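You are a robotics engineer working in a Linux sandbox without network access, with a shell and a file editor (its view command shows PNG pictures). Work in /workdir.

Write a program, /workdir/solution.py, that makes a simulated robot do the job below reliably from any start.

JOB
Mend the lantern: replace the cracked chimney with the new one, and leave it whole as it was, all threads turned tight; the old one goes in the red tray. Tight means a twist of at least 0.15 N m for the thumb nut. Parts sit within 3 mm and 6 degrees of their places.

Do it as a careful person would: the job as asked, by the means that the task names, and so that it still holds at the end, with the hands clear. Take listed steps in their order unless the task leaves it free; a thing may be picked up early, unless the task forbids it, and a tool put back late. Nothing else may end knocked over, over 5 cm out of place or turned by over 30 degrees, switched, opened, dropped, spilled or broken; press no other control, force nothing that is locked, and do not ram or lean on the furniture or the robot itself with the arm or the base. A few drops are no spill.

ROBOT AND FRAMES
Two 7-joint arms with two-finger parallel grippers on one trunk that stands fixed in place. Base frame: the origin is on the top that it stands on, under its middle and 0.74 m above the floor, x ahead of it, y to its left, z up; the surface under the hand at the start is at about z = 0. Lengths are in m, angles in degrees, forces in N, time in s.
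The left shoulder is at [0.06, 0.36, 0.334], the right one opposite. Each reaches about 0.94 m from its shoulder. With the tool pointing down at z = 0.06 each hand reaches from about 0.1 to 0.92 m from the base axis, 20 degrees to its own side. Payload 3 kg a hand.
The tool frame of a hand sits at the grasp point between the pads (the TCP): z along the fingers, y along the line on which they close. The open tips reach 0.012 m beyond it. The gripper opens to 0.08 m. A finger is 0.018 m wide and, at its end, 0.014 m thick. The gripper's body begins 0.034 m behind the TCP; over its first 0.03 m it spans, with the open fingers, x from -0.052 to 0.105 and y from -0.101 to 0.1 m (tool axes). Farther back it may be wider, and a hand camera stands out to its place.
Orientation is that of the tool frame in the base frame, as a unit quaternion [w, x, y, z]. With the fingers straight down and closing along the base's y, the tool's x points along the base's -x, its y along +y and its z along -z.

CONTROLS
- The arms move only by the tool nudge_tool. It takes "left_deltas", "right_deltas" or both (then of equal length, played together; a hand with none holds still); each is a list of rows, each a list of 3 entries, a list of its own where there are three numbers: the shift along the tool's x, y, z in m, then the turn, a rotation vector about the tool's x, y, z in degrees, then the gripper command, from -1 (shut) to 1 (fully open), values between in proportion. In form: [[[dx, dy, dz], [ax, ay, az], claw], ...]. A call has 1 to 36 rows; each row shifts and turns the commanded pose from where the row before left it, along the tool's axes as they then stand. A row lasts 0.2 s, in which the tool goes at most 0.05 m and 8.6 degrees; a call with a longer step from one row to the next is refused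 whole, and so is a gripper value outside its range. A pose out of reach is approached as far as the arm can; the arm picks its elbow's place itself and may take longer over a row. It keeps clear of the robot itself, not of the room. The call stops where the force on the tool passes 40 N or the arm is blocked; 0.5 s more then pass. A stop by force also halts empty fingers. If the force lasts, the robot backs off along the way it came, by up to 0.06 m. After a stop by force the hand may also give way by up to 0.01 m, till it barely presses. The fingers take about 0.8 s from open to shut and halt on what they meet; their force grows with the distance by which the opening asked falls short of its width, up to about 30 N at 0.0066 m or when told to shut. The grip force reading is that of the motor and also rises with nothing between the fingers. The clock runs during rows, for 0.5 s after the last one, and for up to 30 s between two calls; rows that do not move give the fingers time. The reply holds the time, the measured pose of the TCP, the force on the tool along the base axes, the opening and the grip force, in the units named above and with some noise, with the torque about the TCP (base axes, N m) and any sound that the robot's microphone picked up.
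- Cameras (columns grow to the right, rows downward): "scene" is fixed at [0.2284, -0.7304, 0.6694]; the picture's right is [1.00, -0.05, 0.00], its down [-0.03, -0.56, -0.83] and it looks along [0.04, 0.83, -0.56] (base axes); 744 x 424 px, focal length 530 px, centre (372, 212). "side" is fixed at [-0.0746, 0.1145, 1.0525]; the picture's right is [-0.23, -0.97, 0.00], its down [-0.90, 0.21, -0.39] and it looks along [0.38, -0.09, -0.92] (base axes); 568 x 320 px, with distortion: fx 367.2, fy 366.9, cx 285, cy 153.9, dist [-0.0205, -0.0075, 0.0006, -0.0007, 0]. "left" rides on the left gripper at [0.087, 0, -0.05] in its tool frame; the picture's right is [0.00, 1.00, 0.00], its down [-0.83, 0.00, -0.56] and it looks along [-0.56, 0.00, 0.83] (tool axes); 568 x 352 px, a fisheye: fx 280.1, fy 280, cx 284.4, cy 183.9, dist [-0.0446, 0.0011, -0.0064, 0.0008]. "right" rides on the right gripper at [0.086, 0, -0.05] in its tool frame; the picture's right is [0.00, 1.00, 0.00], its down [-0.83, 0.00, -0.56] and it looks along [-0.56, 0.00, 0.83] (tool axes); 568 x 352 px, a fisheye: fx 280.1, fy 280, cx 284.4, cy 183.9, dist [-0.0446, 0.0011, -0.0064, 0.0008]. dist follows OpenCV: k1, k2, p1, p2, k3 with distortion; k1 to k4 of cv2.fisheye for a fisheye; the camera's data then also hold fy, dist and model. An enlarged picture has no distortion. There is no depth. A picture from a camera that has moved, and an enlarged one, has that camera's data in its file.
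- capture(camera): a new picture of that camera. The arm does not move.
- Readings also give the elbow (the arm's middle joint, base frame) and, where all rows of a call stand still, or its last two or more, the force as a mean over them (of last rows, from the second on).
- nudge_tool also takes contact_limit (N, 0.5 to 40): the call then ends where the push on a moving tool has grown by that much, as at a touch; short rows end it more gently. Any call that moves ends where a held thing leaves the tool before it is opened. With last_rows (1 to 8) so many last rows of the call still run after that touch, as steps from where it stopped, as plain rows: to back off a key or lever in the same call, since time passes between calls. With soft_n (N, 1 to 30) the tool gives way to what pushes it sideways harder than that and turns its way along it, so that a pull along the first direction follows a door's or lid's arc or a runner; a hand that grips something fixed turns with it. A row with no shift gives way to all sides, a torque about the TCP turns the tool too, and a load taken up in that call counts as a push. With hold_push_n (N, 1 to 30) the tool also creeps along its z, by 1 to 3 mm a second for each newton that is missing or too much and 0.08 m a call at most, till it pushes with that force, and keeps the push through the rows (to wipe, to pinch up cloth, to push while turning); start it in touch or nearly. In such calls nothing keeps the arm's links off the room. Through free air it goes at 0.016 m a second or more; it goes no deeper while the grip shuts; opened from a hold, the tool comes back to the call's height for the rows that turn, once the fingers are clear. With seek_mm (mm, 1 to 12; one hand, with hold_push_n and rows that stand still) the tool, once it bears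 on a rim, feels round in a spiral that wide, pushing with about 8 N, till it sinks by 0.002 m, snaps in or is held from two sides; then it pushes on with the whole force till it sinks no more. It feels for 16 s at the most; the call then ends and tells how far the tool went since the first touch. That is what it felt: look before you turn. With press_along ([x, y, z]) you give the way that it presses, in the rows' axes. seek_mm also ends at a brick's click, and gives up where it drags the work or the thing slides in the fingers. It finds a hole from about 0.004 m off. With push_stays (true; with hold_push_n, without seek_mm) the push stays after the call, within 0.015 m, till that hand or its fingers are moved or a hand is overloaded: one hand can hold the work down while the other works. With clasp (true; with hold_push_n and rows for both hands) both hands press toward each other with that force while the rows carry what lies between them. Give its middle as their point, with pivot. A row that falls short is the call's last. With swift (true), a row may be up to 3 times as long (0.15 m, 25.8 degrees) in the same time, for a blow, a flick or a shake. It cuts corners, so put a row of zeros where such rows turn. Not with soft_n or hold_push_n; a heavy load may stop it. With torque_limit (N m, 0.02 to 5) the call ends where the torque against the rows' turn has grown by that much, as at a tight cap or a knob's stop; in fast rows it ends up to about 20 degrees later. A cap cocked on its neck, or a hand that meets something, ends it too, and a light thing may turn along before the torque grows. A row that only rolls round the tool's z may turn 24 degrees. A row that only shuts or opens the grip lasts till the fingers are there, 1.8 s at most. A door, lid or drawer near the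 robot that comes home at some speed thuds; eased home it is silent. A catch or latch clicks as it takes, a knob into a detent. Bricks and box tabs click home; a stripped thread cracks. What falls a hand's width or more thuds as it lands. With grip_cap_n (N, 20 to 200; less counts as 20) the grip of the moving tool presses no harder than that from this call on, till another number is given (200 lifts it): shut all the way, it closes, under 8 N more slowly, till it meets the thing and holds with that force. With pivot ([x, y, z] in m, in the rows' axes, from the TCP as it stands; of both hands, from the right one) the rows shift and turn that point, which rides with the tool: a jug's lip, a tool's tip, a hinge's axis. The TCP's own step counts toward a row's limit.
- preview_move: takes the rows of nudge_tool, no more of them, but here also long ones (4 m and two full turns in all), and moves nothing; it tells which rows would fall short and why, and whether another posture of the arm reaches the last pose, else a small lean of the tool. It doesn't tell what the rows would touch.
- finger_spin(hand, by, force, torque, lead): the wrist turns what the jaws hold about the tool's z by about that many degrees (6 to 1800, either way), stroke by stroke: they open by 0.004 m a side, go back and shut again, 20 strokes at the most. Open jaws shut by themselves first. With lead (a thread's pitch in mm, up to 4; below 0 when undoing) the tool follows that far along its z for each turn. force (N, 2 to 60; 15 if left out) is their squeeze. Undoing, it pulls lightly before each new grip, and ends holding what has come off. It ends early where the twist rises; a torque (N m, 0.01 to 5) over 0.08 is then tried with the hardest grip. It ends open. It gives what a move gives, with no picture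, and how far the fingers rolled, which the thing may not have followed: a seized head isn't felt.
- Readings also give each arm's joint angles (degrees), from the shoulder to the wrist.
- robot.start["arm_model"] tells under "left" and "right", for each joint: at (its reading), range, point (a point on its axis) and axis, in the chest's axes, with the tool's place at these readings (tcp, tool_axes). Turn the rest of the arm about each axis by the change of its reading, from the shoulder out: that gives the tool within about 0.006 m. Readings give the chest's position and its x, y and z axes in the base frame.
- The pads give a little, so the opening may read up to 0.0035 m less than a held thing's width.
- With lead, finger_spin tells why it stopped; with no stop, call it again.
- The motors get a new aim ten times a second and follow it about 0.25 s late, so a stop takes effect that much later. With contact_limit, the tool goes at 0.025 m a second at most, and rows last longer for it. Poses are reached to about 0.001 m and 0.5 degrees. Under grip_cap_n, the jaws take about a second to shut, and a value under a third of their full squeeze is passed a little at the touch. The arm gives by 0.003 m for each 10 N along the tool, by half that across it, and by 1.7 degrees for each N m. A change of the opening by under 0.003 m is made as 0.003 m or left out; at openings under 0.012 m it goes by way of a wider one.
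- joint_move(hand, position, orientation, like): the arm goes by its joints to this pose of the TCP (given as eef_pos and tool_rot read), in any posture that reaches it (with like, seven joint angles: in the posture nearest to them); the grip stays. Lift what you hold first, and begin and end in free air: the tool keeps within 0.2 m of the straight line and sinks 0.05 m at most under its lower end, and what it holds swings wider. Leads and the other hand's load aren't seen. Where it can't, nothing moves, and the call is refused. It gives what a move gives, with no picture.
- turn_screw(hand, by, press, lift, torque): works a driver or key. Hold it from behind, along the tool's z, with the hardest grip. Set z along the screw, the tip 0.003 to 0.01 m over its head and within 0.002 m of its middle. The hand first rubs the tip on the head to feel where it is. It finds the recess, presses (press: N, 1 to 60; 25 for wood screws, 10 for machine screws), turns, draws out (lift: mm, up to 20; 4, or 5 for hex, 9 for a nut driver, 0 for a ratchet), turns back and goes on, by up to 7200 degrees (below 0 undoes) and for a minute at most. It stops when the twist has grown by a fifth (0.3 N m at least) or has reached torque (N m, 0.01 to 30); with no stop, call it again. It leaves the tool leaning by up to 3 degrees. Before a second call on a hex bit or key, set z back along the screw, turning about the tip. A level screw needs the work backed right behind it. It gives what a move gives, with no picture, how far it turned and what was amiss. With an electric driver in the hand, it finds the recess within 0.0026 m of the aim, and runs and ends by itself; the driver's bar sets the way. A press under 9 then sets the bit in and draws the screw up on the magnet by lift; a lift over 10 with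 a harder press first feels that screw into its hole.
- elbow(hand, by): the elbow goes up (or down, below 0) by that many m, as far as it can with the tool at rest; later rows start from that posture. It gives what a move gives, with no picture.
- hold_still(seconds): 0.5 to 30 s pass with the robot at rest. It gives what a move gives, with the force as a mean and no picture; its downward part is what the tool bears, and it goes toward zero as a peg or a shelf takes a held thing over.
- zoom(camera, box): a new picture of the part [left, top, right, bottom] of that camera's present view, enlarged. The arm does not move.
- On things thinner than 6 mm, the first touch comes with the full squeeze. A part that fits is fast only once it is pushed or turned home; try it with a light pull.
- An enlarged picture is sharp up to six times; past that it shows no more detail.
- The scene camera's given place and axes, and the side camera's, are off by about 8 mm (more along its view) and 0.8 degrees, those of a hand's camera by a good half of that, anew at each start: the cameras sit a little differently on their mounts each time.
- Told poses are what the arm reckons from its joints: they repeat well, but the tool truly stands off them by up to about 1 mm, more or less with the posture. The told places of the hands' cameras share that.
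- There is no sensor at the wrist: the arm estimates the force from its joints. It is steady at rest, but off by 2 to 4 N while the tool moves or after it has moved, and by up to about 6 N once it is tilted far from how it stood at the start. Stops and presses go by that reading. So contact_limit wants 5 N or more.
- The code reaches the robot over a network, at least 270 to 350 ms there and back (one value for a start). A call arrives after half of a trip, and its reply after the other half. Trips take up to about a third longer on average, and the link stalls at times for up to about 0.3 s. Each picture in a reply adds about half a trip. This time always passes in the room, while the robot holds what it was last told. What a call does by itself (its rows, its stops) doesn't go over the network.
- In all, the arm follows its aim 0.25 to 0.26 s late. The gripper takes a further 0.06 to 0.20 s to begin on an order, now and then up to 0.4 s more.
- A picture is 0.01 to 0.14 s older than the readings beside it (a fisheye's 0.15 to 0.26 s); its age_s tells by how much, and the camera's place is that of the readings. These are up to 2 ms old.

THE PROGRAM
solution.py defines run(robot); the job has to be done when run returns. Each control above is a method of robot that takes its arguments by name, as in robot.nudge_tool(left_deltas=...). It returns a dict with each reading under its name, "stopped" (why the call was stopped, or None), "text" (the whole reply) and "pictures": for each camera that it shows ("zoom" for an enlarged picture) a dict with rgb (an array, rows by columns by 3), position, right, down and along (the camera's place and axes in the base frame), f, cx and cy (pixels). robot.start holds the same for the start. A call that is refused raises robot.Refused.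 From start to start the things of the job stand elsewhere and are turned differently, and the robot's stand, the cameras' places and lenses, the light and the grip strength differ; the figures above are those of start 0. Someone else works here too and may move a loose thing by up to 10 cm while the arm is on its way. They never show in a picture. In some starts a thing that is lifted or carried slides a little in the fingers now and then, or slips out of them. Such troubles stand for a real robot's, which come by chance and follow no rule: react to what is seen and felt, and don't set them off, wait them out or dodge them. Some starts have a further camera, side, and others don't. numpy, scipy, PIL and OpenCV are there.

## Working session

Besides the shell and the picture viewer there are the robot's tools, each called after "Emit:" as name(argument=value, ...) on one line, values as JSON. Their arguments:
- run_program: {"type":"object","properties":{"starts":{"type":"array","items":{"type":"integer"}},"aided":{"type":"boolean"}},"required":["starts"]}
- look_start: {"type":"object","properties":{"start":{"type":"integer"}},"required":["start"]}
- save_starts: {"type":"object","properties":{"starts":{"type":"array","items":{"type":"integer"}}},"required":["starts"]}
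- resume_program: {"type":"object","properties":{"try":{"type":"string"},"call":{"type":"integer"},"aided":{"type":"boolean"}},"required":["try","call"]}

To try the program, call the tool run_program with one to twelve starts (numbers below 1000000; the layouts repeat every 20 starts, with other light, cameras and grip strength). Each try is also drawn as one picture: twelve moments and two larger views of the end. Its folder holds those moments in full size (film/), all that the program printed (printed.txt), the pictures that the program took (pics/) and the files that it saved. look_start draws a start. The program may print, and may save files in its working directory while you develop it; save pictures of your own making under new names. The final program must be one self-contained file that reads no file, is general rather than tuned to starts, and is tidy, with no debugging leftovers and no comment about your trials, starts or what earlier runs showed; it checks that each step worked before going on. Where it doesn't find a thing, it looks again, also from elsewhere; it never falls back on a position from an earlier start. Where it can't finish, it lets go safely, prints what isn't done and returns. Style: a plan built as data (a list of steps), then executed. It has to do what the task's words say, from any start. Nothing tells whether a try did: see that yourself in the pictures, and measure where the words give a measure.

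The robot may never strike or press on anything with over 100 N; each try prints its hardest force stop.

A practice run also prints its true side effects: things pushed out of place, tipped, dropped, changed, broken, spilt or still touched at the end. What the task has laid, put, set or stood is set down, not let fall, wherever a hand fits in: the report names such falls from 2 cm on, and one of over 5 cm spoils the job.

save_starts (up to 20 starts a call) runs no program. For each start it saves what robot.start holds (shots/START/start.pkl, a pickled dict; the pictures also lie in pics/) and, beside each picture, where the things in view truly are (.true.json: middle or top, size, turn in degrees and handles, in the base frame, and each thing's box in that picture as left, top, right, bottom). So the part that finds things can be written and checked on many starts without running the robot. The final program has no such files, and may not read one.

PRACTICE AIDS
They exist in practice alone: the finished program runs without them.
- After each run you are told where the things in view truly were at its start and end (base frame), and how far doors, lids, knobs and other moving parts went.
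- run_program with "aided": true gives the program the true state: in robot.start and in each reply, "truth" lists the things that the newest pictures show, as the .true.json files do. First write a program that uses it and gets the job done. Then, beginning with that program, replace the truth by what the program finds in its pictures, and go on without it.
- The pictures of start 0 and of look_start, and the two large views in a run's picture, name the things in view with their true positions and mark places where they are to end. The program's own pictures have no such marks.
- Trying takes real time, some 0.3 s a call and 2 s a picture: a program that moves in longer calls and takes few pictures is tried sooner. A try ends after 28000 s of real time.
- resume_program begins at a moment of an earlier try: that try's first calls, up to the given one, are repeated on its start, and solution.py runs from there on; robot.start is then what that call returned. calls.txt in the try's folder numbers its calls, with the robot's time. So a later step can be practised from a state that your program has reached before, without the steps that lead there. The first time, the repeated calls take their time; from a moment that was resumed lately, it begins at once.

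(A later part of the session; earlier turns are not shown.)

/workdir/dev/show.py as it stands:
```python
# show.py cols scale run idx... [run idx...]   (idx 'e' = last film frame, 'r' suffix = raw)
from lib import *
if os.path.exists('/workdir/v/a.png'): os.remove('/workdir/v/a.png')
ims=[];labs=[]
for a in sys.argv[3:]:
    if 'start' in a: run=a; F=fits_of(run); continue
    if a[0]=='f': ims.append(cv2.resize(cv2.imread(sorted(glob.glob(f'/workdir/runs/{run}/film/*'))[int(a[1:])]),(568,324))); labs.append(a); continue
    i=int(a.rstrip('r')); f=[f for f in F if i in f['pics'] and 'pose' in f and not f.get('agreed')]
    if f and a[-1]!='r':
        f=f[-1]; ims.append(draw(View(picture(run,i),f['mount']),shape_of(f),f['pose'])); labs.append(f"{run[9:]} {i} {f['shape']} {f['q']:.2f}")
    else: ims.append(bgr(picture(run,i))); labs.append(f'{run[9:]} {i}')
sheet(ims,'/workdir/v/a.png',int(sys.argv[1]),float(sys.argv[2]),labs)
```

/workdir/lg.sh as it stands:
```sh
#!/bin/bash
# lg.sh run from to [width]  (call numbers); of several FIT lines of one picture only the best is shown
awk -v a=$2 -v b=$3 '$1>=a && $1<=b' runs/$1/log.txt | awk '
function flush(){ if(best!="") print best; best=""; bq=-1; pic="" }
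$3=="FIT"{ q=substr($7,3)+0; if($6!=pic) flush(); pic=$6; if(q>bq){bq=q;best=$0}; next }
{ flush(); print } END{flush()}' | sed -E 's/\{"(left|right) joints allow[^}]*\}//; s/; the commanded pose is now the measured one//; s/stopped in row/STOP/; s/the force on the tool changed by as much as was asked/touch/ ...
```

```bash
cd /workdir; grep -n "INJECT" runs/028_start54/log.txt; n=$(grep INJECT runs/028_start54/log.txt | awk '{print $1}' | head -1); ./lg.sh 028_start54 $n $((n+40)) 190 | grep -v "not seen there"
```

```text
378: 302  637.7 INJECT hood [459.8, 115.8, 236.5]
 302 637.7 l 4 [459.4,115.6,302.1] y-35.1 j7=-10.0 F [0.5,0.7,-0.9] gap 0.0039 31.8 
 302 637.7 INJECT hood [459.8,115.8,236.5]
 303 639.0 SOUND ['heard: thud']
 303 639.0 l 1 d[0.0] [459.6,115.7,302.2] y-35.1 j7=-10.1 F [0.5,0.4,0.5] gap 0.0096 0.0 
 304 640.2 l 1 d[0.0] [459.5,115.7,302.1] y-35.1 j7=-10.1 F [0.1,0.4,0.4] gap 0.0 25.1 
 304 640.2 TROUBLE the hood has left the fingers
 305 641.6 l 1 d[0.0] [459.5,115.7,302.1] y-35.1 j7=-10.1 F [0.4,0.4,0.5] gap 0.012 0.0 
 306 643.7 l 6 [458.4,115.7,370.6] y-76.6 j7=-51.3 F [0.5,-0.2,-1.1] gap 0.012 0.0 
 307 643.7 SCAN LYING_HOOD [110] [559.9,218.4,0.0,50.0]:0.74 [302.4,35.9,0.0,10.0]:0.69 [222.4,93.4,0.0,100.0]:0.69
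 307 643.7 SCAN LYING_HOOD [110] [307.4,90.9,142.0,50.0]:0.75 [294.9,-64.1,142.0,120.0]:0.66 [344.9,-79.1,142.0,70.0]:0.60
 307 643.7 SCAN HOOD [110] [577.4,218.4,0.0,120.0]:0.61 [277.4,50.9,0.0,100.0]:0.51 [249.9,-46.6,0.0,10.0]:0.51
 307 643.7 SCAN HOOD [110] [322.4,80.9,142.0,90.0]:0.64 [262.4,73.4,142.0,90.0]:0.64 [272.4,-89.1,142.0,0.0]:0.56
 308 643.7 FIT tumbled pic 111 q=0.14 [316.7,92.7,134.6,404.8,-3.3,2.4] err [-263.3,-155.3,165.6] -77 tilt 116.0
 309 643.7 FIT tumbled pic 112 q=0.80 [552.0,228.7,-0.4,391.2,-1.8,-1.6] err [-28.0,-19.3,30.6] 89 tilt 116.0
 310 650.2 l 14 [551.6,228.4,302.8] y31.1 j7=44.0 F [1.2,-0.1,-1.9] gap 0.012 0.1 
 311 650.2 FIT tumbled pic 113 q=0.94 [552.6,230.1,-1.2,391.4,-0.0,-0.2] err [-27.4,-17.9,29.8] 89 tilt 116.0
 312 653.9 l 9 [456.5,111.3,302.1] y-35.0 j7=-9.4 F [-0.3,2.9,0.5] gap 0.012 0.0 
 313 653.9 FIT foot pic 114 q=0.59 [457.9,112.1,0.3,145.2] err [-0.1,0.1,0.3] -1 tilt 0.0
 314 657.3 l 9 [551.6,230.1,303.0] y31.6 j7=44.0 F [0.4,0.3,-0.7] gap 0.012 0.1 
 315 657.3 FIT tumbled pic 115 q=0.97 [552.6,230.0,-1.4,391.4,0.1,-0.3] err [-27.4,-18.0,29.6] 89 tilt 116.0
 316 657.3 WAY hood LYING_HOOD left for left merit -6 yaw 31 tilt 25 [595.8,256.5,16.5]
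 317 660.3 l 1 d[0.0] [551.5,230.0,302.9] y31.4 j7=44.0 F [0.4,0.5,-1.0] gap 0.0601 0.1 
 318 661.5 l 2 [595.1,256.3,303.6] y31.3 j7=43.0 F [0.4,0.5,-1.8] gap 0.0601 0.0 
 319 661.5 FIT tumbled pic 116 q=0.97 [552.1,230.3,-1.3,391.4,0.2,-0.3] err [-27.9,-17.7,29.7] 89 tilt 116.0
 320 663.8 l 4 [594.5,255.6,302.9] y-59.1 j7=-47.6 F [0.7,0.4,-0.3] gap 0.0601 0.2 
 321 663.8 FIT tumbled pic 117 q=1.00 [550.8,228.2,-1.8,391.6,1.0,-0.6] err [-29.2,-19.8,29.2] 90 tilt 116.0
 321 663.8 AGREED [551.7,229.8,2.1,391.6,0.1,0.1] err [-28.3,-18.2,33.1] 90 tilt 116.0
 322 667.6 l 12 [593.5,256.3,303.4] y31.8 j7=43.3 F [0.1,-1.7,0.2] gap 0.0601 0.0 
 323 669.3 l 4 [593.2,255.8,303.6] y31.4 t25 j7=37.1 F [-0.8,-1.0,-2.6] gap 0.0601 0.0 
 324 681.6 l 29 cl9 [595.9,256.6,27.6] y31.6 t25 j7=36.6 F [0.5,-0.2,-0.4] gap 0.0601 0.0 STOP 29 (left hand): touch; the commanded pose now lies on the row's line,as far along as the tool g
 325 683.0 l 1 d[-1.0,-0.3,-9.1] cl9 [595.3,256.4,27.8] y31.4 t25 j7=36.7 F [1.2,-0.9,0.5] gap 0.0601 0.0 STOP 1 (left hand): touch; the commanded pose now lies on the row's line,as far alon
 325 683.0 TROUBLE the left hand does not get to its place: STOP 1 (left hand): touch; the commanded pose now lies on the row's line,as far along as the tool got
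 326 686.0 l 10 [594.7,259.0,400.2] y31.6 t25 j7=38.3 F [1.2,0.5,-0.4] gap 0.0601 0.1 
 327 688.0 joint l 0 {'position': [0.5707,0.3838,0.3395],'orientation': [0.0,0.001,1.0,0.0],'like': [-3.4,-6.5,0.7,125.0,0.1,61.5,-2.8]} [570.4,384.3,339.5] y-0.1 t25 j7=-2.9 F [0.5,0.2,-0.1
 328 690.5 l 8 [457.4,111.6,301.9] y-35.0 j7=-6.3 F [-0.9,-0.1,0.1] gap 0.0601 0.1 
 329 690.5 FIT foot pic 118 q=0.56 [458.2,111.6,0.2,145.2] err [0.2,-0.4,0.2] -1 tilt 0.0
 330 693.9 l 9 [551.5,229.9,301.5] y31.5 j7=45.3 F [1.0,1.1,-0.4] gap 0.0601 0.1 
 331 693.9 FIT tumbled pic 119 q=0.97 [552.5,229.9,-1.5,391.3,0.0,-0.3] err [-27.5,-18.1,29.5] 89 tilt 116.0
 332 693.9 WAY hood LYING_HOOD left for left merit -29 yaw 31 tilt 35 [595.7,256.3,16.5]
 333 696.5 l 2 [595.8,255.9,302.0] y31.2 j7=42.4 F [0.4,0.2,2.2] gap 0.0601 0.0 
 334 696.5 FIT tumbled pic 120 q=0.99 [551.7,230.5,-1.8,391.4,0.1,-0.3] err [-28.3,-17.5,29.2] 89 tilt 116.0
 335 698.8 l 4 [595.5,255.7,302.0] y-59.3 j7=-47.9 F [0.4,0.4,-0.1] gap 0.0601 0.1 
 336 698.8 FIT tumbled pic 121 q=1.00 [550.7,228.2,-2.1,391.6,1.0,-0.6] err [-29.3,-19.8,28.9] 90 tilt 116.0
 336 698.8 AGREED [551.4,230.0,1.6,391.6,0.1,0.2] err [-28.6,-18.0,32.6] 90 tilt 116.0
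 337 702.6 l 12 [594.9,256.1,301.8] y31.6 j7=42.8 F [0.9,1.7,-0.9] gap 0.0601 0.1 
 338 704.5 l 5 [595.0,256.1,302.3] y31.8 t35 j7=33.3 F [2.3,-0.2,-0.3] gap 0.0601 0.1 
 339 716.6 l 29 cl9 [594.5,255.9,29.0] y31.8 t35 j7=26.0 F [-0.4,1.0,1.8] gap 0.0601 0.1 STOP 29 (left hand): touch; the commanded pose now lies on the row's line,as far along as the tool go
 340 717.9 l 2 cl9 [594.8,256.0,28.9] y31.8 t35 j7=26.1 F [0.2,1.4,2.9] gap 0.0601 0.0 STOP 2 (left hand): touch; the commanded pose now lies on the row's line,as far along as the tool got 
 340 717.9 TROUBLE the left hand does not get to its place: STOP 2 (left hand): touch; the commanded pose now lies on the row's line,as far along as the tool got
 341 720.8 l 10 [593.3,259.5,400.3] y31.5 t35 j7=35.9 F [0.1,-0.9,-1.1] gap 0.0601 0.1 
 342 722.9 joint l 0 {'position': [0.5707,0.3838,0.3395],'orientation': [0.0,0.001,1.0,0.0],'like': [-3.4,-6.5,0.7,125.0,0.1,61.5,-2.8]} [570.9,383.7,339.1] y-0.1 t35 j7=-3.2 F [-0.4,0.7,-1.
```

```bash
cd /workdir && n=$(grep "left the tool" runs/028_start62/log.txt | awk '{print $1}' | head -1); ./lg.sh 028_start62 $((n-8)) $((n+75)) 190 | grep -v "not seen there"
```

```text
 311 619.1 WAY new chimney CHIMNEY left for left merit 35 yaw -86 tilt 0 [394.9,234.6,115.7]
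 312 621.5 l 1 d[0.0] [390.9,230.1,301.8] y-86.7 j7=-64.5 F [0.7,-0.5,-0.3] gap 0.0796 0.2 
 313 622.5 l 1 d[2.4,4.6,-0.0] [393.2,234.7,301.9] y-85.8 j7=-64.3 F [0.5,-1.5,-1.3] gap 0.0796 0.1 
 314 630.9 l 19 cl9 [392.7,235.4,115.4] y-85.9 j7=-65.4 F [2.3,-0.2,0.0] gap 0.0796 0.1 
 315 630.9 FIT top_rim pic 109 q=0.56 [394.2,235.3,6.8,0.0] err [-1.8,0.3,1.8] -79 tilt 0.0
 316 632.5 l 1 d[0.9,-0.0,0.3] [393.3,234.9,115.3] y-85.9 j7=-65.3 F [1.6,0.2,-0.2] gap 0.0796 0.0 
 317 634.4 l 1 d[0.0] cap23 [393.5,234.8,115.5] y-85.9 j7=-65.4 F [1.3,-0.1,0.0] gap 0.0581 22.0 
 318 636.2 l 5 [393.4,234.6,140.9] y-85.9 j7=-64.9 F [1.7,-0.2,-2.0] gap 0.0581 21.8 
 319 638.0 l 6 [394.1,235.1,211.5] y-85.9 j7=-64.3 F [0.4,0.0,-1.4] gap 0.0281 0.1 STOP 4 (left hand): the held thing left the tool 
 319 638.0 TROUBLE the left arm was stopped: STOP 4 (left hand): the held thing left the tool
 320 639.2 l 1 d[0.0] [394.1,235.0,211.6] y-85.9 j7=-64.3 F [1.6,0.2,-0.8] gap 0.0397 0.1 
 321 640.6 l 3 [393.6,234.8,302.6] y-85.9 j7=-64.2 F [2.6,0.7,-1.5] gap 0.0397 0.0 
 322 642.1 l 3 [394.3,235.8,370.3] y-65.1 j7=-45.8 F [1.9,0.2,-0.5] gap 0.0397 0.0 
 323 642.1 SCAN LYING_CHIMNEY [110] [347.3,125.9,0.0,30.0]:0.83 [154.8,175.9]:0.61 [302.3,100.9,0.0,30.0]:0.50
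 323 642.1 SCAN LYING_CHIMNEY [110] [347.3,133.4,18.0,30.0]:0.83 [164.8,178.4,18.0,0.0]:0.61 [302.3,108.4,18.0,30.0]:0.48
 323 642.1 SCAN CHIMNEY [110] [309.8,78.4]:0.15 [257.3,183.4]:0.14 [304.8,150.9]:0.12
 323 642.1 SCAN CHIMNEY [110] [262.3,188.4,18.0,0.0]:0.14 [312.3,88.4,18.0,0.0]:0.14 [309.8,163.4,18.0,0.0]:0.13
 324 642.1 FIT lying pic 111 q=0.86 [346.2,138.8,15.0,30.4,2.7,9.7] err [-4.8,4.8,11.0] 89 tilt 86.0
 325 648.3 l 13 [349.5,134.6,301.5] y30.9 j7=52.5 F [1.4,0.7,0.6] gap 0.0397 0.0 
 326 648.3 FIT lying pic 112 q=0.62 [347.7,132.0,13.4,30.2,2.7,-0.2] err [-3.3,-2.0,9.4] 89 tilt 86.0
 327 653.4 l 13 [360.1,500.6,450.8] y-69.8 j7=-74.0 F [1.0,-0.8,-0.3] gap 0.0397 0.2 
 328 657.4 r 12 [566.9,-102.8,303.6] y51.7 j7=-23.5 F [0.2,-0.2,0.6] gap 0.0798 0.1 
 329 657.4 FIT foot pic 113 q=0.57 [567.8,-102.6,0.5,51.4] err [-1.2,0.4,0.5] -1 tilt 0.0
 330 661.5 r 9 [345.4,133.1,303.8] y30.6 j7=32.1 F [0.6,-0.9,0.5] gap 0.0798 0.1 
 331 661.5 FIT lying pic 114 q=0.67 [347.7,132.7,13.2,30.5,2.4,-0.4] err [-3.3,-1.3,9.2] 89 tilt 86.0
 332 661.5 WAY new chimney LYING_CHIMNEY right for right merit 6 yaw 30 tilt 45 [388.9,157.2,46.8]
 333 665.6 r 2 [385.9,158.0,303.7] y30.6 j7=33.0 F [0.3,-1.5,1.1] gap 0.0798 0.0 
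 334 665.6 FIT lying pic 115 q=0.76 [348.1,133.4,12.4,30.4,2.9,0.1] err [-2.9,-0.6,8.4] 89 tilt 86.0
 335 668.0 r 4 [385.4,158.3,303.9] y121.3 j7=-54.4 F [-0.6,-0.3,1.0] gap 0.0798 0.0 
 336 668.0 FIT lying pic 116 q=0.81 [348.2,133.2,13.9,30.4,3.9,0.8] err [-2.8,-0.8,9.9] 89 tilt 86.0
 336 668.0 AGREED [347.9,133.7,12.6,30.4,3.2,1.2] err [-3.1,-0.3,8.6] 89 tilt 86.0
 337 671.8 r 12 [386.4,159.0,304.0] y30.7 j7=33.1 F [-0.6,-1.4,0.7] gap 0.0798 0.1 
 338 673.8 r 6 [387.0,158.9,304.5] y30.5 t45 j7=34.8 F [-2.4,0.2,0.6] gap 0.0798 0.1 
 339 685.1 r 26 cl9 [387.0,159.5,45.4] y30.5 t45 j7=28.6 F [-1.8,-0.3,2.2] gap 0.0798 0.1 
 340 686.1 r 1 d[2.8,-2.0,-1.8] [390.0,157.9,44.0] y30.5 t45 j7=28.3 F [-2.2,0.4,1.4] gap 0.0798 0.1 
 341 687.9 r 1 d[0.0] cap23 [390.1,157.9,44.1] y30.5 t45 j7=28.3 F [-2.1,0.6,1.4] gap 0.0576 21.6 
 342 689.9 r 6 [389.8,157.8,69.5] y30.4 t45 j7=28.9 F [-1.4,-1.2,-1.3] gap 0.0576 21.8 
 342 689.9 SPOT right 50 [660.0,-330.0] 48; 54 [600.0,-390.0] 42;
 344 693.6 r 12 [390.4,156.9,304.1] y30.4 t45 j7=34.1 F [-2.3,-0.7,-2.0] gap 0.0576 22.2 
 345 700.1 r 28 [659.0,-328.1,303.0] y48.2 t45 j7=-30.3 F [-1.3,0.0,0.1] gap 0.0564 18.8 
 346 703.4 r 12 [658.7,-327.7,302.6] y48.2 t-45 j7=-99.7 F [1.5,-2.1,-1.8] gap 0.0564 19.2 
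 347 704.4 r 1 d[0.8,0.8,0.0] [659.5,-326.9,302.4] y48.1 t-45 j7=-99.4 F [1.4,-2.4,-0.8] gap 0.0564 19.6 
 348 711.9 r 17 cl9 [660.0,-326.1,135.5] y48.1 t-45 j7=-126.9 F [1.7,-1.8,-0.3] gap 0.0564 19.3 
 349 712.9 r 1 d[0.8,-3.6,-0.6] [660.6,-329.6,135.2] y48.0 t-45 j7=-126.7 F [0.8,0.5,-1.6] gap 0.0564 19.9 
 350 716.9 r 16 cl5 [660.9,-329.6,104.6] y48.0 t-45 j7=-132.4 F [1.6,-0.6,0.1] gap 0.0564 19.8 
 350 716.9 TROUBLE nothing bears the load
 351 719.9 r 10 [660.4,-330.4,302.8] y48.1 t-45 j7=-99.4 F [0.4,-0.8,-3.2] gap 0.0564 19.9 
 351 719.9 SPOT right 50 [590.0,-490.0] 1; 50 [670.0,-510.0] -14;
 353 723.0 r 9 [589.2,-487.8,302.3] y1.3 t-45 j7=-88.8 F [1.7,0.4,-0.5] gap 0.0564 18.8 
 354 724.1 r 1 d[1.1,-0.1,0.0] [590.8,-487.9,302.4] y1.3 t-45 j7=-88.8 F [0.5,-0.2,-0.5] gap 0.0564 19.8 
 355 731.6 r 17 cl9 [590.9,-487.4,135.4] y1.5 t-45 j7=-159.3 F [0.9,-0.8,-1.1] gap 0.0564 19.8 
 356 732.7 r 1 d[0.1,-3.6,-0.3] [591.1,-491.0,135.1] y1.5 t-45 j7=-158.8 F [0.9,0.5,-0.4] gap 0.0564 19.8 
 357 736.7 r 16 cl5 [591.0,-490.9,103.8] y1.5 t-45 j7=-165.0 F [1.6,0.2,0.7] gap 0.0564 19.4 
 357 736.7 TROUBLE nothing bears the load
 358 740.3 r 10 [591.6,-492.1,301.4] y1.5 t-45 j7=-89.1 F [0.1,-1.2,-0.7] gap 0.0564 19.2 
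 358 740.3 SPOT right 19 [370.0,-20.0] 138; 19 [370.0,-20.0] 183;
 360 742.5 r 5 [590.7,-492.5,398.7] y1.3 t-45 j7=-62.6 F [0.8,-0.3,-2.3] gap 0.0564 19.5 
 361 748.8 r 27 [368.4,-19.2,399.8] y137.8 t-45 j7=-123.5 F [-0.1,-2.6,-1.0] gap 0.0564 19.4 
 362 749.8 r 1 d[-0.8,0.8,-0.0] [367.2,-18.3,399.5] y137.9 t-45 j7=-123.6 F [0.3,-2.2,-0.5] gap 0.0564 19.7 
 363 761.2 r 27 cl9 [367.5,-17.7,136.4] y137.9 t-45 j7=-139.3 F [-1.4,-1.2,0.0] gap 0.0564 19.3 
 364 762.2 r 1 d[1.5,-2.6,-1.5] [369.6,-19.9,134.6] y137.9 t-45 j7=-139.5 F [-1.6,-0.8,-1.0] gap 0.0564 19.3 
 365 766.1 r 15 cl5 [369.6,-20.4,104.8] y137.8 t-45 j7=-140.4 F [-1.0,-1.5,-0.2] gap 0.0564 19.3 
 365 766.1 TROUBLE nothing bears the load
 366 769.9 r 15 [368.9,-20.7,400.1] y137.8 t-45 j7=-123.3 F [-1.0,-1.5,-3.7] gap 0.0564 19.5 
 366 769.9 SPOT right 25 [710.0,-580.0] -49; 25 [470.0,-580.0] -73;
 368 777.6 r 33 [710.7,-577.7,397.9] y-48.4 t-45 j7=19.7 F [0.2,0.4,0.1] gap 0.0564 19.2 
 369 778.7 r 1 d[0.7,-0.9,0.0] [711.0,-578.4,398.3] y-48.3 t-45 j7=19.5 F [-0.2,1.1,0.1] gap 0.0564 19.8 
 370 790.1 r 27 cl9 [711.5,-577.8,135.0] y-48.3 t-45 j7=19.6 F [-0.5,-0.3,-0.1] gap 0.0564 19.6 
 371 791.1 r 1 d[-1.6,-3.5,0.2] [709.8,-581.0,135.3] y-48.2 t-45 j7=19.3 F [0.3,-0.1,-0.8] gap 0.0564 19.2 
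 372 795.1 r 16 cl5 [709.8,-581.5,102.9] y-48.2 t-45 j7=20.3 F [1.1,0.4,1.2] gap 0.0564 19.8 
 372 795.1 TROUBLE nothing bears the load
 373 799.0 r 15 [709.8,-582.2,399.0] y-48.2 t-45 j7=18.9 F [-0.3,-0.6,-2.3] gap 0.0564 19.0 
 373 799.0 SPOT right 25 [470.0,-580.0] -73; 5 [730.0,-220.0] 57;
 375 802.6 r 12 [470.8,-578.8,397.8] y-73.1 t-45 j7=29.4 F [1.2,-0.6,0.7] gap 0.0564 19.7 
 376 803.6 r 1 d[0.2,-1.1,0.0] [471.2,-579.0,397.8] y-73.1 t-45 j7=29.4 F [1.1,-0.6,0.6] gap 0.0564 19.9 
 377 815.0 r 27 cl9 [471.5,-578.7,134.7] y-73.1 t-45 j7=44.7 F [-1.6,0.3,0.4] gap 0.0564 19.2 
 378 816.0 r 1 d[-1.8,-2.8,0.7] [468.7,-581.4,135.6] y-73.1 t-45 j7=44.3 F [0.3,0.3,0.0] gap 0.0564 19.7 
 379 820.3 r 17 cl5 [469.3,-582.2,103.1] y-73.1 t-45 j7=47.4 F [-1.0,-0.5,1.4] gap 0.0564 19.6 
 379 820.3 TROUBLE nothing bears the load
 380 824.1 r 15 [468.2,-582.4,398.5] y-73.0 t-45 j7=28.3 F [-0.8,0.1,-1.3] gap 0.0564 19.0 
 380 824.1 SPOT right 5 [730.0,-220.0] 57; 5 [730.0,-220.0] 12;
 382 830.0 r 23 [729.2,-217.2,399.3] y56.9 t-45 j7=-79.8 F [0.1,-3.0,-1.7] gap 0.0564 19.1 
 383 831.0 r 1 d[0.5,0.8,0.0] [729.3,-216.8,398.8] y56.7 t-45 j7=-79.7 F [0.4,-2.2,-1.4] gap 0.0564 19.9 
 384 842.4 r 27 cl9 [730.1,-216.1,135.4] y56.7 t-45 j7=-110.3 F [2.4,-1.9,0.0] gap 0.0564 19.1 
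 385 843.4 r 1 d[0.1,-3.3,-0.6] [730.2,-219.5,135.0] y56.7 t-45 j7=-110.5 F [1.1,-0.9,-0.8] gap 0.0564 20.0 
 386 847.4 r 16 cl5 [729.6,-219.5,104.5] y56.8 t-45 j7=-114.3 F [1.9,-0.7,-1.4] gap 0.0564 20.1 
 386 847.4 TROUBLE nothing bears the load
 387 850.2 r 10 [729.3,-220.3,302.9] y57.2 t-45 j7=-89.7 F [0.8,-0.5,-2.1] gap 0.0564 19.4 
 387 850.2 SPOT right 5 [720.0,-450.0] 37; 5 [720.0,-450.0] -8;
 389 853.9 r 12 [720.0,-447.9,302.1] y37.6 t-45 j7=-93.7 F [1.8,-0.5,-1.6] gap 0.0564 19.5 
 390 854.9 r 1 d[1.0,0.6,0.0] [721.0,-446.7,301.9] y37.6 t-45 j7=-93.5 F [2.1,-1.1,-1.3] gap 0.0564 19.5 
 391 862.4 r 17 cl9 [720.7,-446.5,135.1] y37.6 t-45 j7=-117.1 F [2.0,-0.6,-0.4] gap 0.0564 18.7 
 392 863.4 r 1 d[-0.2,-3.3,-0.1] [720.7,-449.3,134.5] y37.6 t-45 j7=-117.0 F [2.1,-1.0,-1.1] gap 0.0564 19.4 
 393 867.4 r 16 cl5 [721.0,-449.0,103.5] y37.6 t-45 j7=-121.4 F [2.1,-2.0,-0.4] gap 0.0564 19.6 
 393 867.4 TROUBLE nothing bears the load
```

```bash
cd /workdir && n=$(grep INJECT runs/028_start59/log.txt | awk '{print $1}' | tail -1); ./lg.sh 028_start59 $((n+2)) $((n+90)) 150 | grep -v "not seen there\|SCAN" | cut -c1-150 | tail -48
```

```text
 520 1076.0 r 1 d[0.0] [588.6,105.0,304.1] y86.3 j7=-33.8 F [0.2,-1.9,0.0] gap 0.0 23.5 
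 520 1076.0 TROUBLE the second thumb nut has left the fingers
 521 1077.2 l 2 [358.1,499.3,399.5] y-70.0 j7=-86.0 F [0.3,0.1,1.1] gap 0.0322 0.0 
 521 1077.2 REFUSED joint_move it found no way there; nothing moved
 522 1078.5 l 1 d[0.0] [358.3,499.4,399.9] y-70.0 j7=-86.0 F [0.3,0.1,1.4] gap 0.0322 0.0 
 522 1078.5 REFUSED joint_move it found no way there; nothing moved
 523 1079.9 l 1 d[0.0] [358.3,499.4,399.9] y-70.0 j7=-86.0 F [0.3,0.1,1.2] gap 0.0322 0.2 
 523 1079.9 REFUSED joint_move it found no way there; nothing moved
 524 1081.1 l 1 d[0.0] [358.3,499.4,399.9] y-70.0 j7=-86.0 F [0.3,0.0,1.3] gap 0.0322 0.0 
 524 1081.1 REFUSED joint_move it found no way there; nothing moved
 525 1082.6 l 1 d[0.0] [358.3,499.4,399.9] y-70.0 j7=-86.0 F [0.3,0.2,1.3] gap 0.0322 0.0 
 525 1082.6 REFUSED joint_move it found no way there; nothing moved
 526 1083.9 l 1 d[0.0] [358.3,499.4,399.9] y-70.0 j7=-86.0 F [0.4,0.1,1.3] gap 0.0322 0.1 
 526 1083.9 REFUSED joint_move it found no way there; nothing moved
 527 1085.3 l 1 d[0.0] [358.3,499.4,399.9] y-70.0 j7=-86.0 F [0.4,0.1,1.3] gap 0.0322 0.0 
 527 1085.3 REFUSED joint_move it found no way there; nothing moved
```

```bash
cd /workdir && n=$(grep INJECT runs/028_start57/log.txt | awk '{print $1}' | tail -1); ./lg.sh 028_start57 $((n-32)) $((n+32)) 150 | grep  "FIT\|WAY\|TROUBLE\|INJ\|AGREED\|SPOT" | grep -v "not seen there"
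```

```text
 504 1020.2 FIT hood pic 172 q=0.74 [575.2,9.0,141.9,116.7,0.2,-0.3] err [0.2,-1.0,-0.1] -0 tilt 0.0
 506 1022.9 FIT nut pic 173 q=0.93 [599.9,-44.8,150.4,0.0,-6.1,27.3] err [0.9,2.2,6.4] 55 tilt 28.0
 508 1025.8 FIT nut pic 174 q=0.94 [600.0,-45.7,149.8,0.0,-6.3,27.0] err [1.0,1.3,5.8] 55 tilt 28.0
 509 1025.8 WAY second thumb nut LEANING_NUT left for left merit -5 yaw -102 tilt 0 [598.6,-52.5,163.0]
 512 1035.2 FIT nut pic 175 q=0.74 [598.8,-50.2,148.3,0.0,-5.3,31.9] err [-0.2,-3.2,4.3] 55 tilt 28.0
 515 1039.8 SPOT left 52 [610.0,210.0] -60; 58 [690.0,220.0] -58;
 519 1045.9 FIT nut pic 176 q=0.82 [605.6,215.3,288.9,42.0,-6.9,33.3] err [0.6,-4.7,3.9] 54 tilt 29.0
 527 1068.7 FIT nut pic 177 q=0.91 [608.5,217.8,-1.4,41.9] err [1.5,-1.2,-1.4] 65 tilt 0.0
 528 1068.7 WAY second thumb nut NUT left for left merit 40 yaw -60 tilt 0 [608.5,217.8,15.0]
 531 1084.1 FIT nut pic 178 q=0.92 [606.4,219.1,0.5,41.9] err [-0.6,0.1,0.5] 65 tilt 0.0
 536 1093.8 INJECT second thumb nut [600.6,191.9,286.3]
 538 1096.4 TROUBLE the second thumb nut has left the fingers
 538 1096.4 TROUBLE the second thumb nut has left the fingers
 542 1098.9 FIT on_edge pic 180 q=0.74 [584.2,203.9,-1.5,-36.3] err [2.2,-1.1,1.5] 90 tilt 90.0
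 544 1102.9 FIT on_edge pic 181 q=0.71 [583.9,204.5,-1.1,-37.5] err [1.9,-0.5,1.9] 88 tilt 90.0
 546 1105.7 FIT on_edge pic 182 q=0.67 [584.3,204.4,-1.3,-37.3] err [2.3,-0.6,1.7] 89 tilt 90.0
 547 1105.7 WAY second thumb nut NUT_ON_EDGE left for left merit 32 yaw -37 tilt 0 [584.3,204.4,15.0]
 550 1121.3 FIT on_edge pic 183 q=0.52 [577.7,208.6,4.3,-37.6] err [-4.3,3.6,7.3] 88 tilt 90.0
 550 1121.3 TROUBLE the second thumb nut is not seen where it should be
 552 1124.3 FIT on_edge pic 184 q=0.70 [584.1,204.3,-0.9,-37.5] err [2.1,-0.7,2.1] 88 tilt 90.0
 553 1124.3 WAY second thumb nut NUT_ON_EDGE left for left merit 32 yaw -38 tilt 0 [584.1,204.3,15.0]
 555 1138.7 FIT on_edge pic 185 q=0.50 [577.8,208.1,4.2,-38.1] err [-4.2,3.1,7.2] 88 tilt 90.0
 555 1138.7 TROUBLE the second thumb nut is not seen where it should be
 557 1141.6 FIT on_edge pic 186 q=0.67 [584.5,204.0,-3.0,-37.3] err [2.5,-1.0,-0.0] 89 tilt 90.0
 558 1141.6 WAY second thumb nut NUT_ON_EDGE left for left merit 31 yaw -37 tilt 0 [584.5,204.0,15.0]
 560 1156.1 FIT on_edge pic 187 q=0.50 [578.0,208.2,4.1,-38.1] err [-4.0,3.2,7.1] 88 tilt 90.0
 560 1156.1 TROUBLE the second thumb nut is not seen where it should be
```

```bash
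cd /workdir && python3 dev/show.py 4 0.8 028_start57 182 183 183r 185 && ./lg.sh 028_start57 547 550 170; grep -n "out of reach" runs/028_start59/log.txt | cut -c1-420 | head
```

```text
 547 1105.7 WAY second thumb nut NUT_ON_EDGE left for left merit 32 yaw -37 tilt 0 [584.3,204.4,15.0]
 548 1108.9 l 1 d[0.0] [582.9,206.1,301.8] y-37.5 j7=-20.3 F [1.0,-0.5,2.1] gap 0.032 0.1 
 549 1121.3 l 29 cl9 [583.6,203.9,14.7] y-37.5 j7=4.1 F [0.7,0.2,1.1] gap 0.032 0.0 
 550 1121.3 FIT on_edge pic 183 q=0.52 [577.7,208.6,4.3,-37.6] err [-4.3,3.6,7.3] 88 tilt 90.0
 550 1121.3 TROUBLE the second thumb nut is not seen where it should be
```

View /workdir/v/a.png

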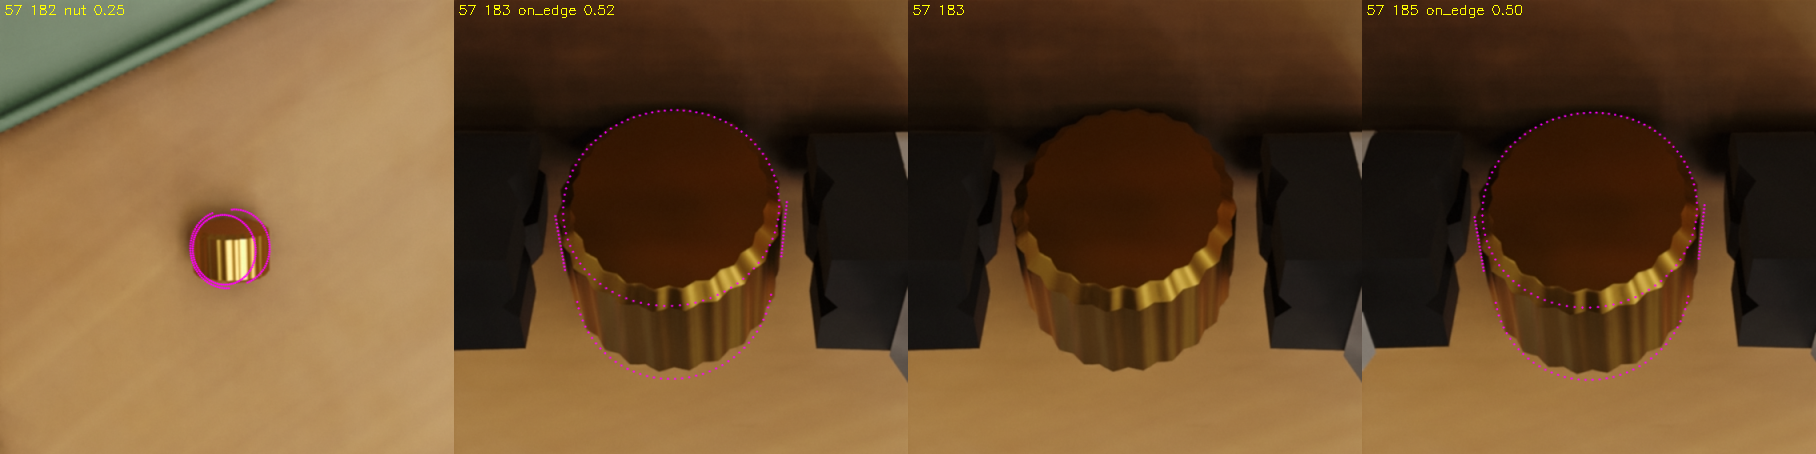

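```bash
cd /workdir && ./lg.sh 028_start57 478 504 150 | grep -v "not seen there"
```

```text
 478 986.0 l 6 [600.9,-41.2,303.9] y-108.0 j7=-55.9 F [-0.3,2.1,-0.4] gap 0.023 31.8 
 479 991.3 l 12 cl9 [600.6,-41.3,192.3] y-108.3 j7=-53.0 F [0.4,1.3,0.2] gap 0.023 31.8 
 480 991.3 FIT stud pic 165 q=0.84 [600.5,-40.4,144.9,0.0] err [0.1,-1.5,-1.1] 63 tilt 0.0
 481 993.5 l 4 [600.7,-41.4,192.1] y-18.8 j7=30.0 F [-0.4,0.0,0.7] gap 0.023 32.0 
 482 993.5 FIT stud pic 166 q=1.00 [602.9,-40.3,144.9,0.0] err [2.5,-1.4,-1.1] 63 tilt 0.0
 482 993.5 AGREED [601.0,-39.5,146.4,0.0] err [0.6,-0.6,0.4] 63 tilt 0.0
 483 993.5 FIT nut pic 167 q=0.81 [599.2,-41.4,177.4,94.4,0.2,0.2] err [-0.8,-0.4,1.4] 62 tilt 0.0
 484 995.6 l 1 d[2.3,1.3,0.0] [602.9,-40.1,192.2] y-18.1 j7=30.4 F [-1.3,-0.4,0.8] gap 0.023 31.8 
 485 997.2 l 2 cl9 [603.3,-40.0,174.0] y-18.1 j7=30.8 F [0.9,0.2,1.3] gap 0.023 31.3 
 486 998.2 l 1 d[-0.8,0.5,-1.9] [602.6,-39.7,172.6] y-18.1 j7=30.9 F [0.7,0.4,0.9] gap 0.023 32.1 
 487 1000.0 l 5 cl5 [602.8,-40.2,168.1] y-18.1 j7=31.0 F [0.6,0.9,2.7] gap 0.0228 32.3 STOP 4 (left hand): touch; the commanded pose now lies on the r
 488 1000.0 FIT nut pic 168 q=0.84 [599.4,-39.9,152.9,95.1,0.3,0.4] err [-1.6,-0.9,0.9] 71 tilt 0.0
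 489 1001.7 l 1 d[0.0,0.0,6.0] [602.0,-39.4,174.2] y-18.1 j7=31.1 F [0.0,-1.3,-0.9] gap 0.0228 31.9 
 490 1001.7 FIT nut pic 169 q=0.79 [598.4,-38.9,159.2,95.1,-0.1,0.1] err [-1.6,0.1,1.2] 71 tilt 1.0
 491 1003.2 l 1 d[1.9,0.1,0.0] [604.5,-39.7,174.4] y-18.1 j7=30.9 F [0.1,-1.3,-0.2] gap 0.0228 32.2 
 492 1004.3 l 1 d[0.0,-0.0,-1.7] cl9 [604.2,-39.7,172.5] y-18.1 j7=30.9 F [0.4,-1.2,0.0] gap 0.0228 31.6 
 493 1005.3 l 1 d[0.3,-0.2,0.0] [604.3,-39.6,172.5] y-18.1 j7=30.9 F [0.4,-1.2,-0.1] gap 0.0228 32.2 
 494 1006.3 l 1 d[0.2,-0.3,0.0] [604.3,-39.6,172.5] y-18.1 j7=30.9 F [0.5,-1.3,0.0] gap 0.0228 32.2 
 495 1007.3 l 1 d[0.2,-0.3,0.0] [605.1,-40.2,172.5] y-18.1 j7=30.9 F [-0.3,-0.9,0.5] gap 0.0228 32.4 
 496 1009.1 l 5 cl5 [604.9,-41.0,169.1] y-18.1 j7=31.1 F [0.0,0.3,1.9] gap 0.0228 32.0 STOP 5 (left hand): touch; the commanded pose now lies on the r
 497 1009.1 FIT nut pic 170 q=0.79 [601.3,-40.6,154.2,95.1,-0.1,0.1] err [-1.7,-0.6,1.2] 71 tilt 0.0
 498 1013.3 l 14 {'pivot': [0.0036,-0.0008,0.0149]} [601.3,-44.4,169.0] y-108.4 j7=-51.9 F [1.0,0.6,4.1] gap 0.0228 32.3 
 499 1014.9 l 1 d[0.0] [601.5,-44.2,168.9] y-108.4 j7=-52.0 F [1.8,1.8,-0.3] gap 0.0317 0.1 
 500 1015.9 l 1 d[-0.5,4.7,-1.5] [600.6,-39.0,164.6] y-108.4 j7=-52.0 F [0.6,0.4,0.5] gap 0.0317 0.1 
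 501 1015.9 FIT nut pic 171 q=0.54 [605.3,-33.5,154.3,0.0] err [6.3,13.5,10.3] 55 tilt 28.0
 501 1015.9 TROUBLE the second thumb nut is not seen where it should be
 502 1018.1 l 4 [600.6,-38.3,302.1] y-108.3 j7=-57.1 F [-0.4,-1.1,-1.5] gap 0.0317 0.2 
 503 1020.2 l 6 [574.9,10.9,301.7] y-63.1 j7=-18.6 F [0.9,-2.6,1.2] gap 0.0317 0.0 
 504 1020.2 FIT hood pic 172 q=0.74 [575.2,9.0,141.9,116.7,0.2,-0.3] err [0.2,-1.0,-0.1] -0 tilt 0.0
```

```bash
cd /workdir && for s in 56 60 58; do echo "--- $s"; n=$(grep "does not get to" runs/028_start$s/log.txt | awk '{print $1}' | head -1); ./lg.sh 028_start$s $((n-14)) 2000 210 | grep -B1 "WAY\|TROUBLE\|PREV" | grep -v "not seen there\|^--\|SCAN" | head -34 | cut -c1-175; done
```

```text
--- 56
 465 985.7 FIT nut pic 169 q=0.24 [579.3,-143.8,-3.5,-0.0,46.3,2.3] err [178.3,-254.8,-3.5] 5 tilt 0.0
 474 1008.6 FIT on_edge pic 173 q=0.92 [178.5,-56.2,2.6,-110.6] err [1.5,0.8,4.6] -90 tilt 90.0
 475 1008.6 WAY first thumb nut NUT_ON_EDGE right for right merit -42 yaw 69 tilt 0 [178.5,-56.2,17.6]
 478 1023.2 r 9 cl9 [179.4,-54.3,100.7] y69.2 j7=-45.5 F [-2.6,-1.5,2.4] gap 0.032 0.0 STOP 1 (right hand): touch; the commanded pose now lies on the row's line,as far along a
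 478 1023.2 TROUBLE the right hand does not get to its place: STOP 1 (right hand): touch; the commanded pose now lies on the row's line,as far along as the tool got
 481 1030.6 r 13 [361.9,-499.1,450.3] y69.8 j7=-86.4 F [-0.7,-1.2,-0.7] gap 0.032 0.1 
 482 1030.6 WAY first thumb nut NUT_ON_EDGE left for right merit -75 yaw -111 tilt 0 [178.6,-56.4,16.3]
 486 1044.2 l 15 cl9 [179.9,-55.5,162.4] y-110.3 j7=-45.7 F [-1.8,-0.3,1.8] gap 0.032 0.1 STOP 1 (left hand): touch; the commanded pose now lies on the row's line,as far along
 486 1044.2 TROUBLE the left hand does not get to its place: STOP 1 (left hand): touch; the commanded pose now lies on the row's line,as far along as the tool got
 490 1053.4 FIT on_edge pic 175 q=0.90 [178.5,-55.4,0.7,249.4] err [1.5,1.6,2.7] -90 tilt 90.0
 491 1053.4 WAY first thumb nut NUT_ON_EDGE right for right merit -111 yaw 69 tilt 20 [178.5,-55.4,15.7]
 498 1072.5 r 11 cl9 [177.9,-56.9,121.4] y69.5 t20 j7=-29.2 F [1.0,-1.1,1.8] gap 0.032 0.1 STOP 1 (right hand): touch; the commanded pose now lies on the row's line,as far alo
 498 1072.5 TROUBLE the right hand does not get to its place: STOP 1 (right hand): touch; the commanded pose now lies on the row's line,as far along as the tool got
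--- 60
 452 962.3 FIT nut pic 168 q=0.96 [301.0,58.4,-0.6,0.0,-0.2,0.0] err [-1.0,-0.6,-0.6] 69 tilt 0.0
 453 962.3 WAY second thumb nut NUT left for left merit -13 yaw -156 tilt 0 [300.8,58.3,15.0]
 456 976.7 l 9 cl9 [300.7,57.6,99.2] y-156.6 j7=-101.7 F [-0.5,0.5,2.3] gap 0.0318 0.0 STOP 1 (left hand): touch; the commanded pose now lies on the row's line,as far along as
 456 976.7 TROUBLE the left hand does not get to its place: STOP 1 (left hand): touch; the commanded pose now lies on the row's line,as far along as the tool got
 459 980.7 FIT nut pic 169 q=0.90 [300.1,59.5,-1.6,0.0] err [-1.9,0.5,-1.6] 69 tilt 0.0
 460 980.7 WAY second thumb nut NUT left for left merit -38 yaw -196 tilt 0 [300.1,59.5,15.0]
 462 993.9 l 9 cl9 [300.9,58.5,99.4] y163.7 j7=-142.6 F [0.0,1.4,2.8] gap 0.0318 0.0 STOP 1 (left hand): touch; the commanded pose now lies on the row's line,as far along as t
 462 993.9 TROUBLE the left hand does not get to its place: STOP 1 (left hand): touch; the commanded pose now lies on the row's line,as far along as the tool got
 467 1010.5 r 15 [359.5,-499.7,450.7] y69.9 j7=-88.1 F [0.9,0.6,-0.2] gap 0.032 0.1 
 468 1010.5 WAY second thumb nut NUT right for left merit -57 yaw 145 tilt 0 [300.2,60.1,15.0]
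 471 1025.4 r 10 cl9 [298.7,58.8,109.1] y145.3 j7=-73.8 F [0.4,-1.3,1.5] gap 0.032 0.0 STOP 2 (right hand): touch; the commanded pose now lies on the row's line,as far along a
 471 1025.4 TROUBLE the right hand does not get to its place: STOP 2 (right hand): touch; the commanded pose now lies on the row's line,as far along as the tool got
 476 1040.9 r 15 [355.9,-503.7,445.7] y69.9 j7=-88.6 F [1.3,-0.7,0.2] gap 0.032 0.1 
 477 1040.9 WAY second thumb nut NUT left for left merit -71 yaw -156 tilt -20 [300.9,58.5,15.0]
 500 1106.8 FIT nut pic 174 q=0.94 [501.2,411.2,-2.5,117.7,-0.7,0.1] err [0.2,0.2,-2.5] 69 tilt 0.0
 501 1106.8 WAY second thumb nut NUT left for left merit 40 yaw -38 tilt 0 [501.2,411.2,15.0]
--- 58
 499 964.6 l 16 [360.4,500.5,449.7] y-70.0 j7=-99.5 F [0.7,-1.4,1.4] gap 0.0239 0.0 
 500 964.6 PREVIEW right hand would fall short: row 6,7,8,9,10,11,12 (row 6: the arm is stretched; short by 0.119 m and 7.0 degrees; no clear posture reaches the last pose fro
 501 964.6 PREVIEW left hand would fall short: row 6,7,8,9,10,12 (row 6: the arm is stretched; short by 0.02 m and 0.0 degrees; no clear posture reaches the last pose from her
 502 964.6 PREVIEW right hand would fall short: row 6,7,8,9,10,11,12 (row 6: the arm is stretched; short by 0.119 m and 7.0 degrees; no clear posture reaches the last pose fro
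 503 964.6 PREVIEW right hand would fall short: row 6,7,8,9,10,11,12 (row 6: the arm is stretched; short by 0.119 m and 7.0 degrees; no clear posture reaches the last pose fro
 504 964.6 PREVIEW left hand would fall short: row 6 (row 6: the arm is stretched; short by 0.02 m and 0.0 degrees; another posture of the arm reaches the last pose)
 505 964.6 PREVIEW right hand would fall short: row 6,7,8,9,10,11,12 (row 6: the arm is stretched; short by 0.119 m and 7.0 degrees; no clear posture reaches the last pose fro
 506 964.6 PREVIEW left hand would fall short: row 6,7,8,9,10,11,12 (row 6: the arm is stretched; short by 0.02 m and 0.0 degrees; no clear posture reaches the last pose from 
 507 964.6 PREVIEW left hand would fall short: row 6,7,8,9,10,11,12 (row 6: the arm is stretched; short by 0.02 m and 0.0 degrees; no clear posture reaches the last pose from 
 508 964.6 PREVIEW right hand would fall short: row 6,7,8,9,10,11,12 (row 6: the arm is stretched; short by 0.12 m and 21.0 degrees; no clear posture reaches the last pose fro
 509 964.6 PREVIEW right hand would fall short: row 6,7,8,9,10,11,12 (row 6: the arm is stretched; short by 0.12 m and 21.0 degrees; no clear posture reaches the last pose fro
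 510 964.6 PREVIEW right hand would fall short: row 6,7,8,9,10,11,12 (row 6: the arm is stretched; short by 0.12 m and 21.0 degrees; no clear posture reaches the last pose fro
 511 964.6 PREVIEW right hand would fall short: row 6,7,8,9,10,11,12 (row 6: the arm is stretched; short by 0.12 m and 21.0 degrees; no clear posture reaches the last pose fro
 511 964.6 WAY first thumb nut NUT_ON_EDGE right for right merit -83 yaw 113 tilt 0 [824.5,107.1,15.0]
 513 976.7 r 20 [748.1,7.5,320.8] y105.7 j7=-80.1 F [-0.1,-0.6,0.9] gap 0.032 0.0 {'right hand out of reach,approached as far as the arm can': 'row 17 (row 17: the arm is stre
 513 976.7 TROUBLE the right hand does not get to its place: out of reach
 522 1003.9 l 16 [359.7,500.3,450.4] y-70.0 j7=-74.8 F [1.9,0.1,-0.1] gap 0.0239 0.0 
 523 1003.9 PREVIEW left hand would fall short: row 6,7,8,9,10,12 (row 6: the arm is stretched; short by 0.02 m and 0.0 degrees; no clear posture reaches the last pose from he
 524 1003.9 PREVIEW left hand would fall short: row 6 (row 6: the arm is stretched; short by 0.02 m and 0.0 degrees; another posture of the arm reaches the last pose)
 525 1003.9 PREVIEW right hand would fall short: row 6,7,8,9,10,11,12 (row 6: the arm is stretched; short by 0.119 m and 7.0 degrees; no clear posture reaches the last pose fr
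 526 1003.9 PREVIEW right hand would fall short: row 6,7,8,9,10,11,12 (row 6: the arm is stretched; short by 0.119 m and 7.0 degrees; no clear posture reaches the last pose fr
 527 1003.9 PREVIEW left hand would fall short: row 6,7,8,9,10,11,12 (row 6: the arm is stretched; short by 0.02 m and 0.0 degrees; no clear posture reaches the last pose from
 528 1003.9 PREVIEW right hand would fall short: row 6,7,8,9,10,11,12 (row 6: the arm is stretched; short by 0.119 m and 7.0 degrees; no clear posture reaches the last pose fr
 529 1003.9 PREVIEW left hand would fall short: row 6,7,8,9,10,11,12 (row 6: the arm is stretched; short by 0.02 m and 0.0 degrees; no clear posture reaches the last pose from
 530 1003.9 PREVIEW right hand would fall short: row 6,7,8,9,10,11,12 (row 6: the arm is stretched; short by 0.119 m and 7.0 degrees; no clear posture reaches the last pose fr
 531 1003.9 PREVIEW right hand would fall short: row 6,7,8,9,10,11,12 (row 6: the arm is stretched; short by 0.12 m and 21.0 degrees; no clear posture reaches the last pose fr
 532 1003.9 PREVIEW right hand would fall short: row 6,7,8,9,10,11,12 (row 6: the arm is stretched; short by 0.12 m and 21.0 degrees; no clear posture reaches the last pose fr
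 533 1003.9 PREVIEW right hand would fall short: row 6,7,8,9,10,11,12 (row 6: the arm is stretched; short by 0.12 m and 21.0 degrees; no clear posture reaches the last pose fr
 534 1003.9 PREVIEW right hand would fall short: row 6,7,8,9,10,11,12 (row 6: the arm is stretched; short by 0.12 m and 21.0 degrees; no clear posture reaches the last pose fr
 534 1003.9 WAY first thumb nut NUT_ON_EDGE left for right merit -96 yaw -67 tilt 0 [824.5,106.9,15.0]
 537 1026.4 l 29 cl9 [808.3,119.3,15.8] y-67.3 j7=-51.6 F [0.8,-1.6,1.8] gap 0.032 0.0 
 538 1026.4 TROUBLE the first thumb nut is not seen where it should be
 543 1040.1 FIT nut pic 235 q=0.43 [815.9,93.4,-0.2,292.7,-38.4,19.9] err [9.9,-6.6,2.8] 90 tilt 90.0
 549 1049.5 l 16 [792.3,111.5,301.5] y-67.3 j7=-48.7 F [1.9,0.3,1.3] gap 0.032 0.0 {'left hand out of reach,approached as far as the arm can': 'row 1 (row 1: joint 4 at its en
```

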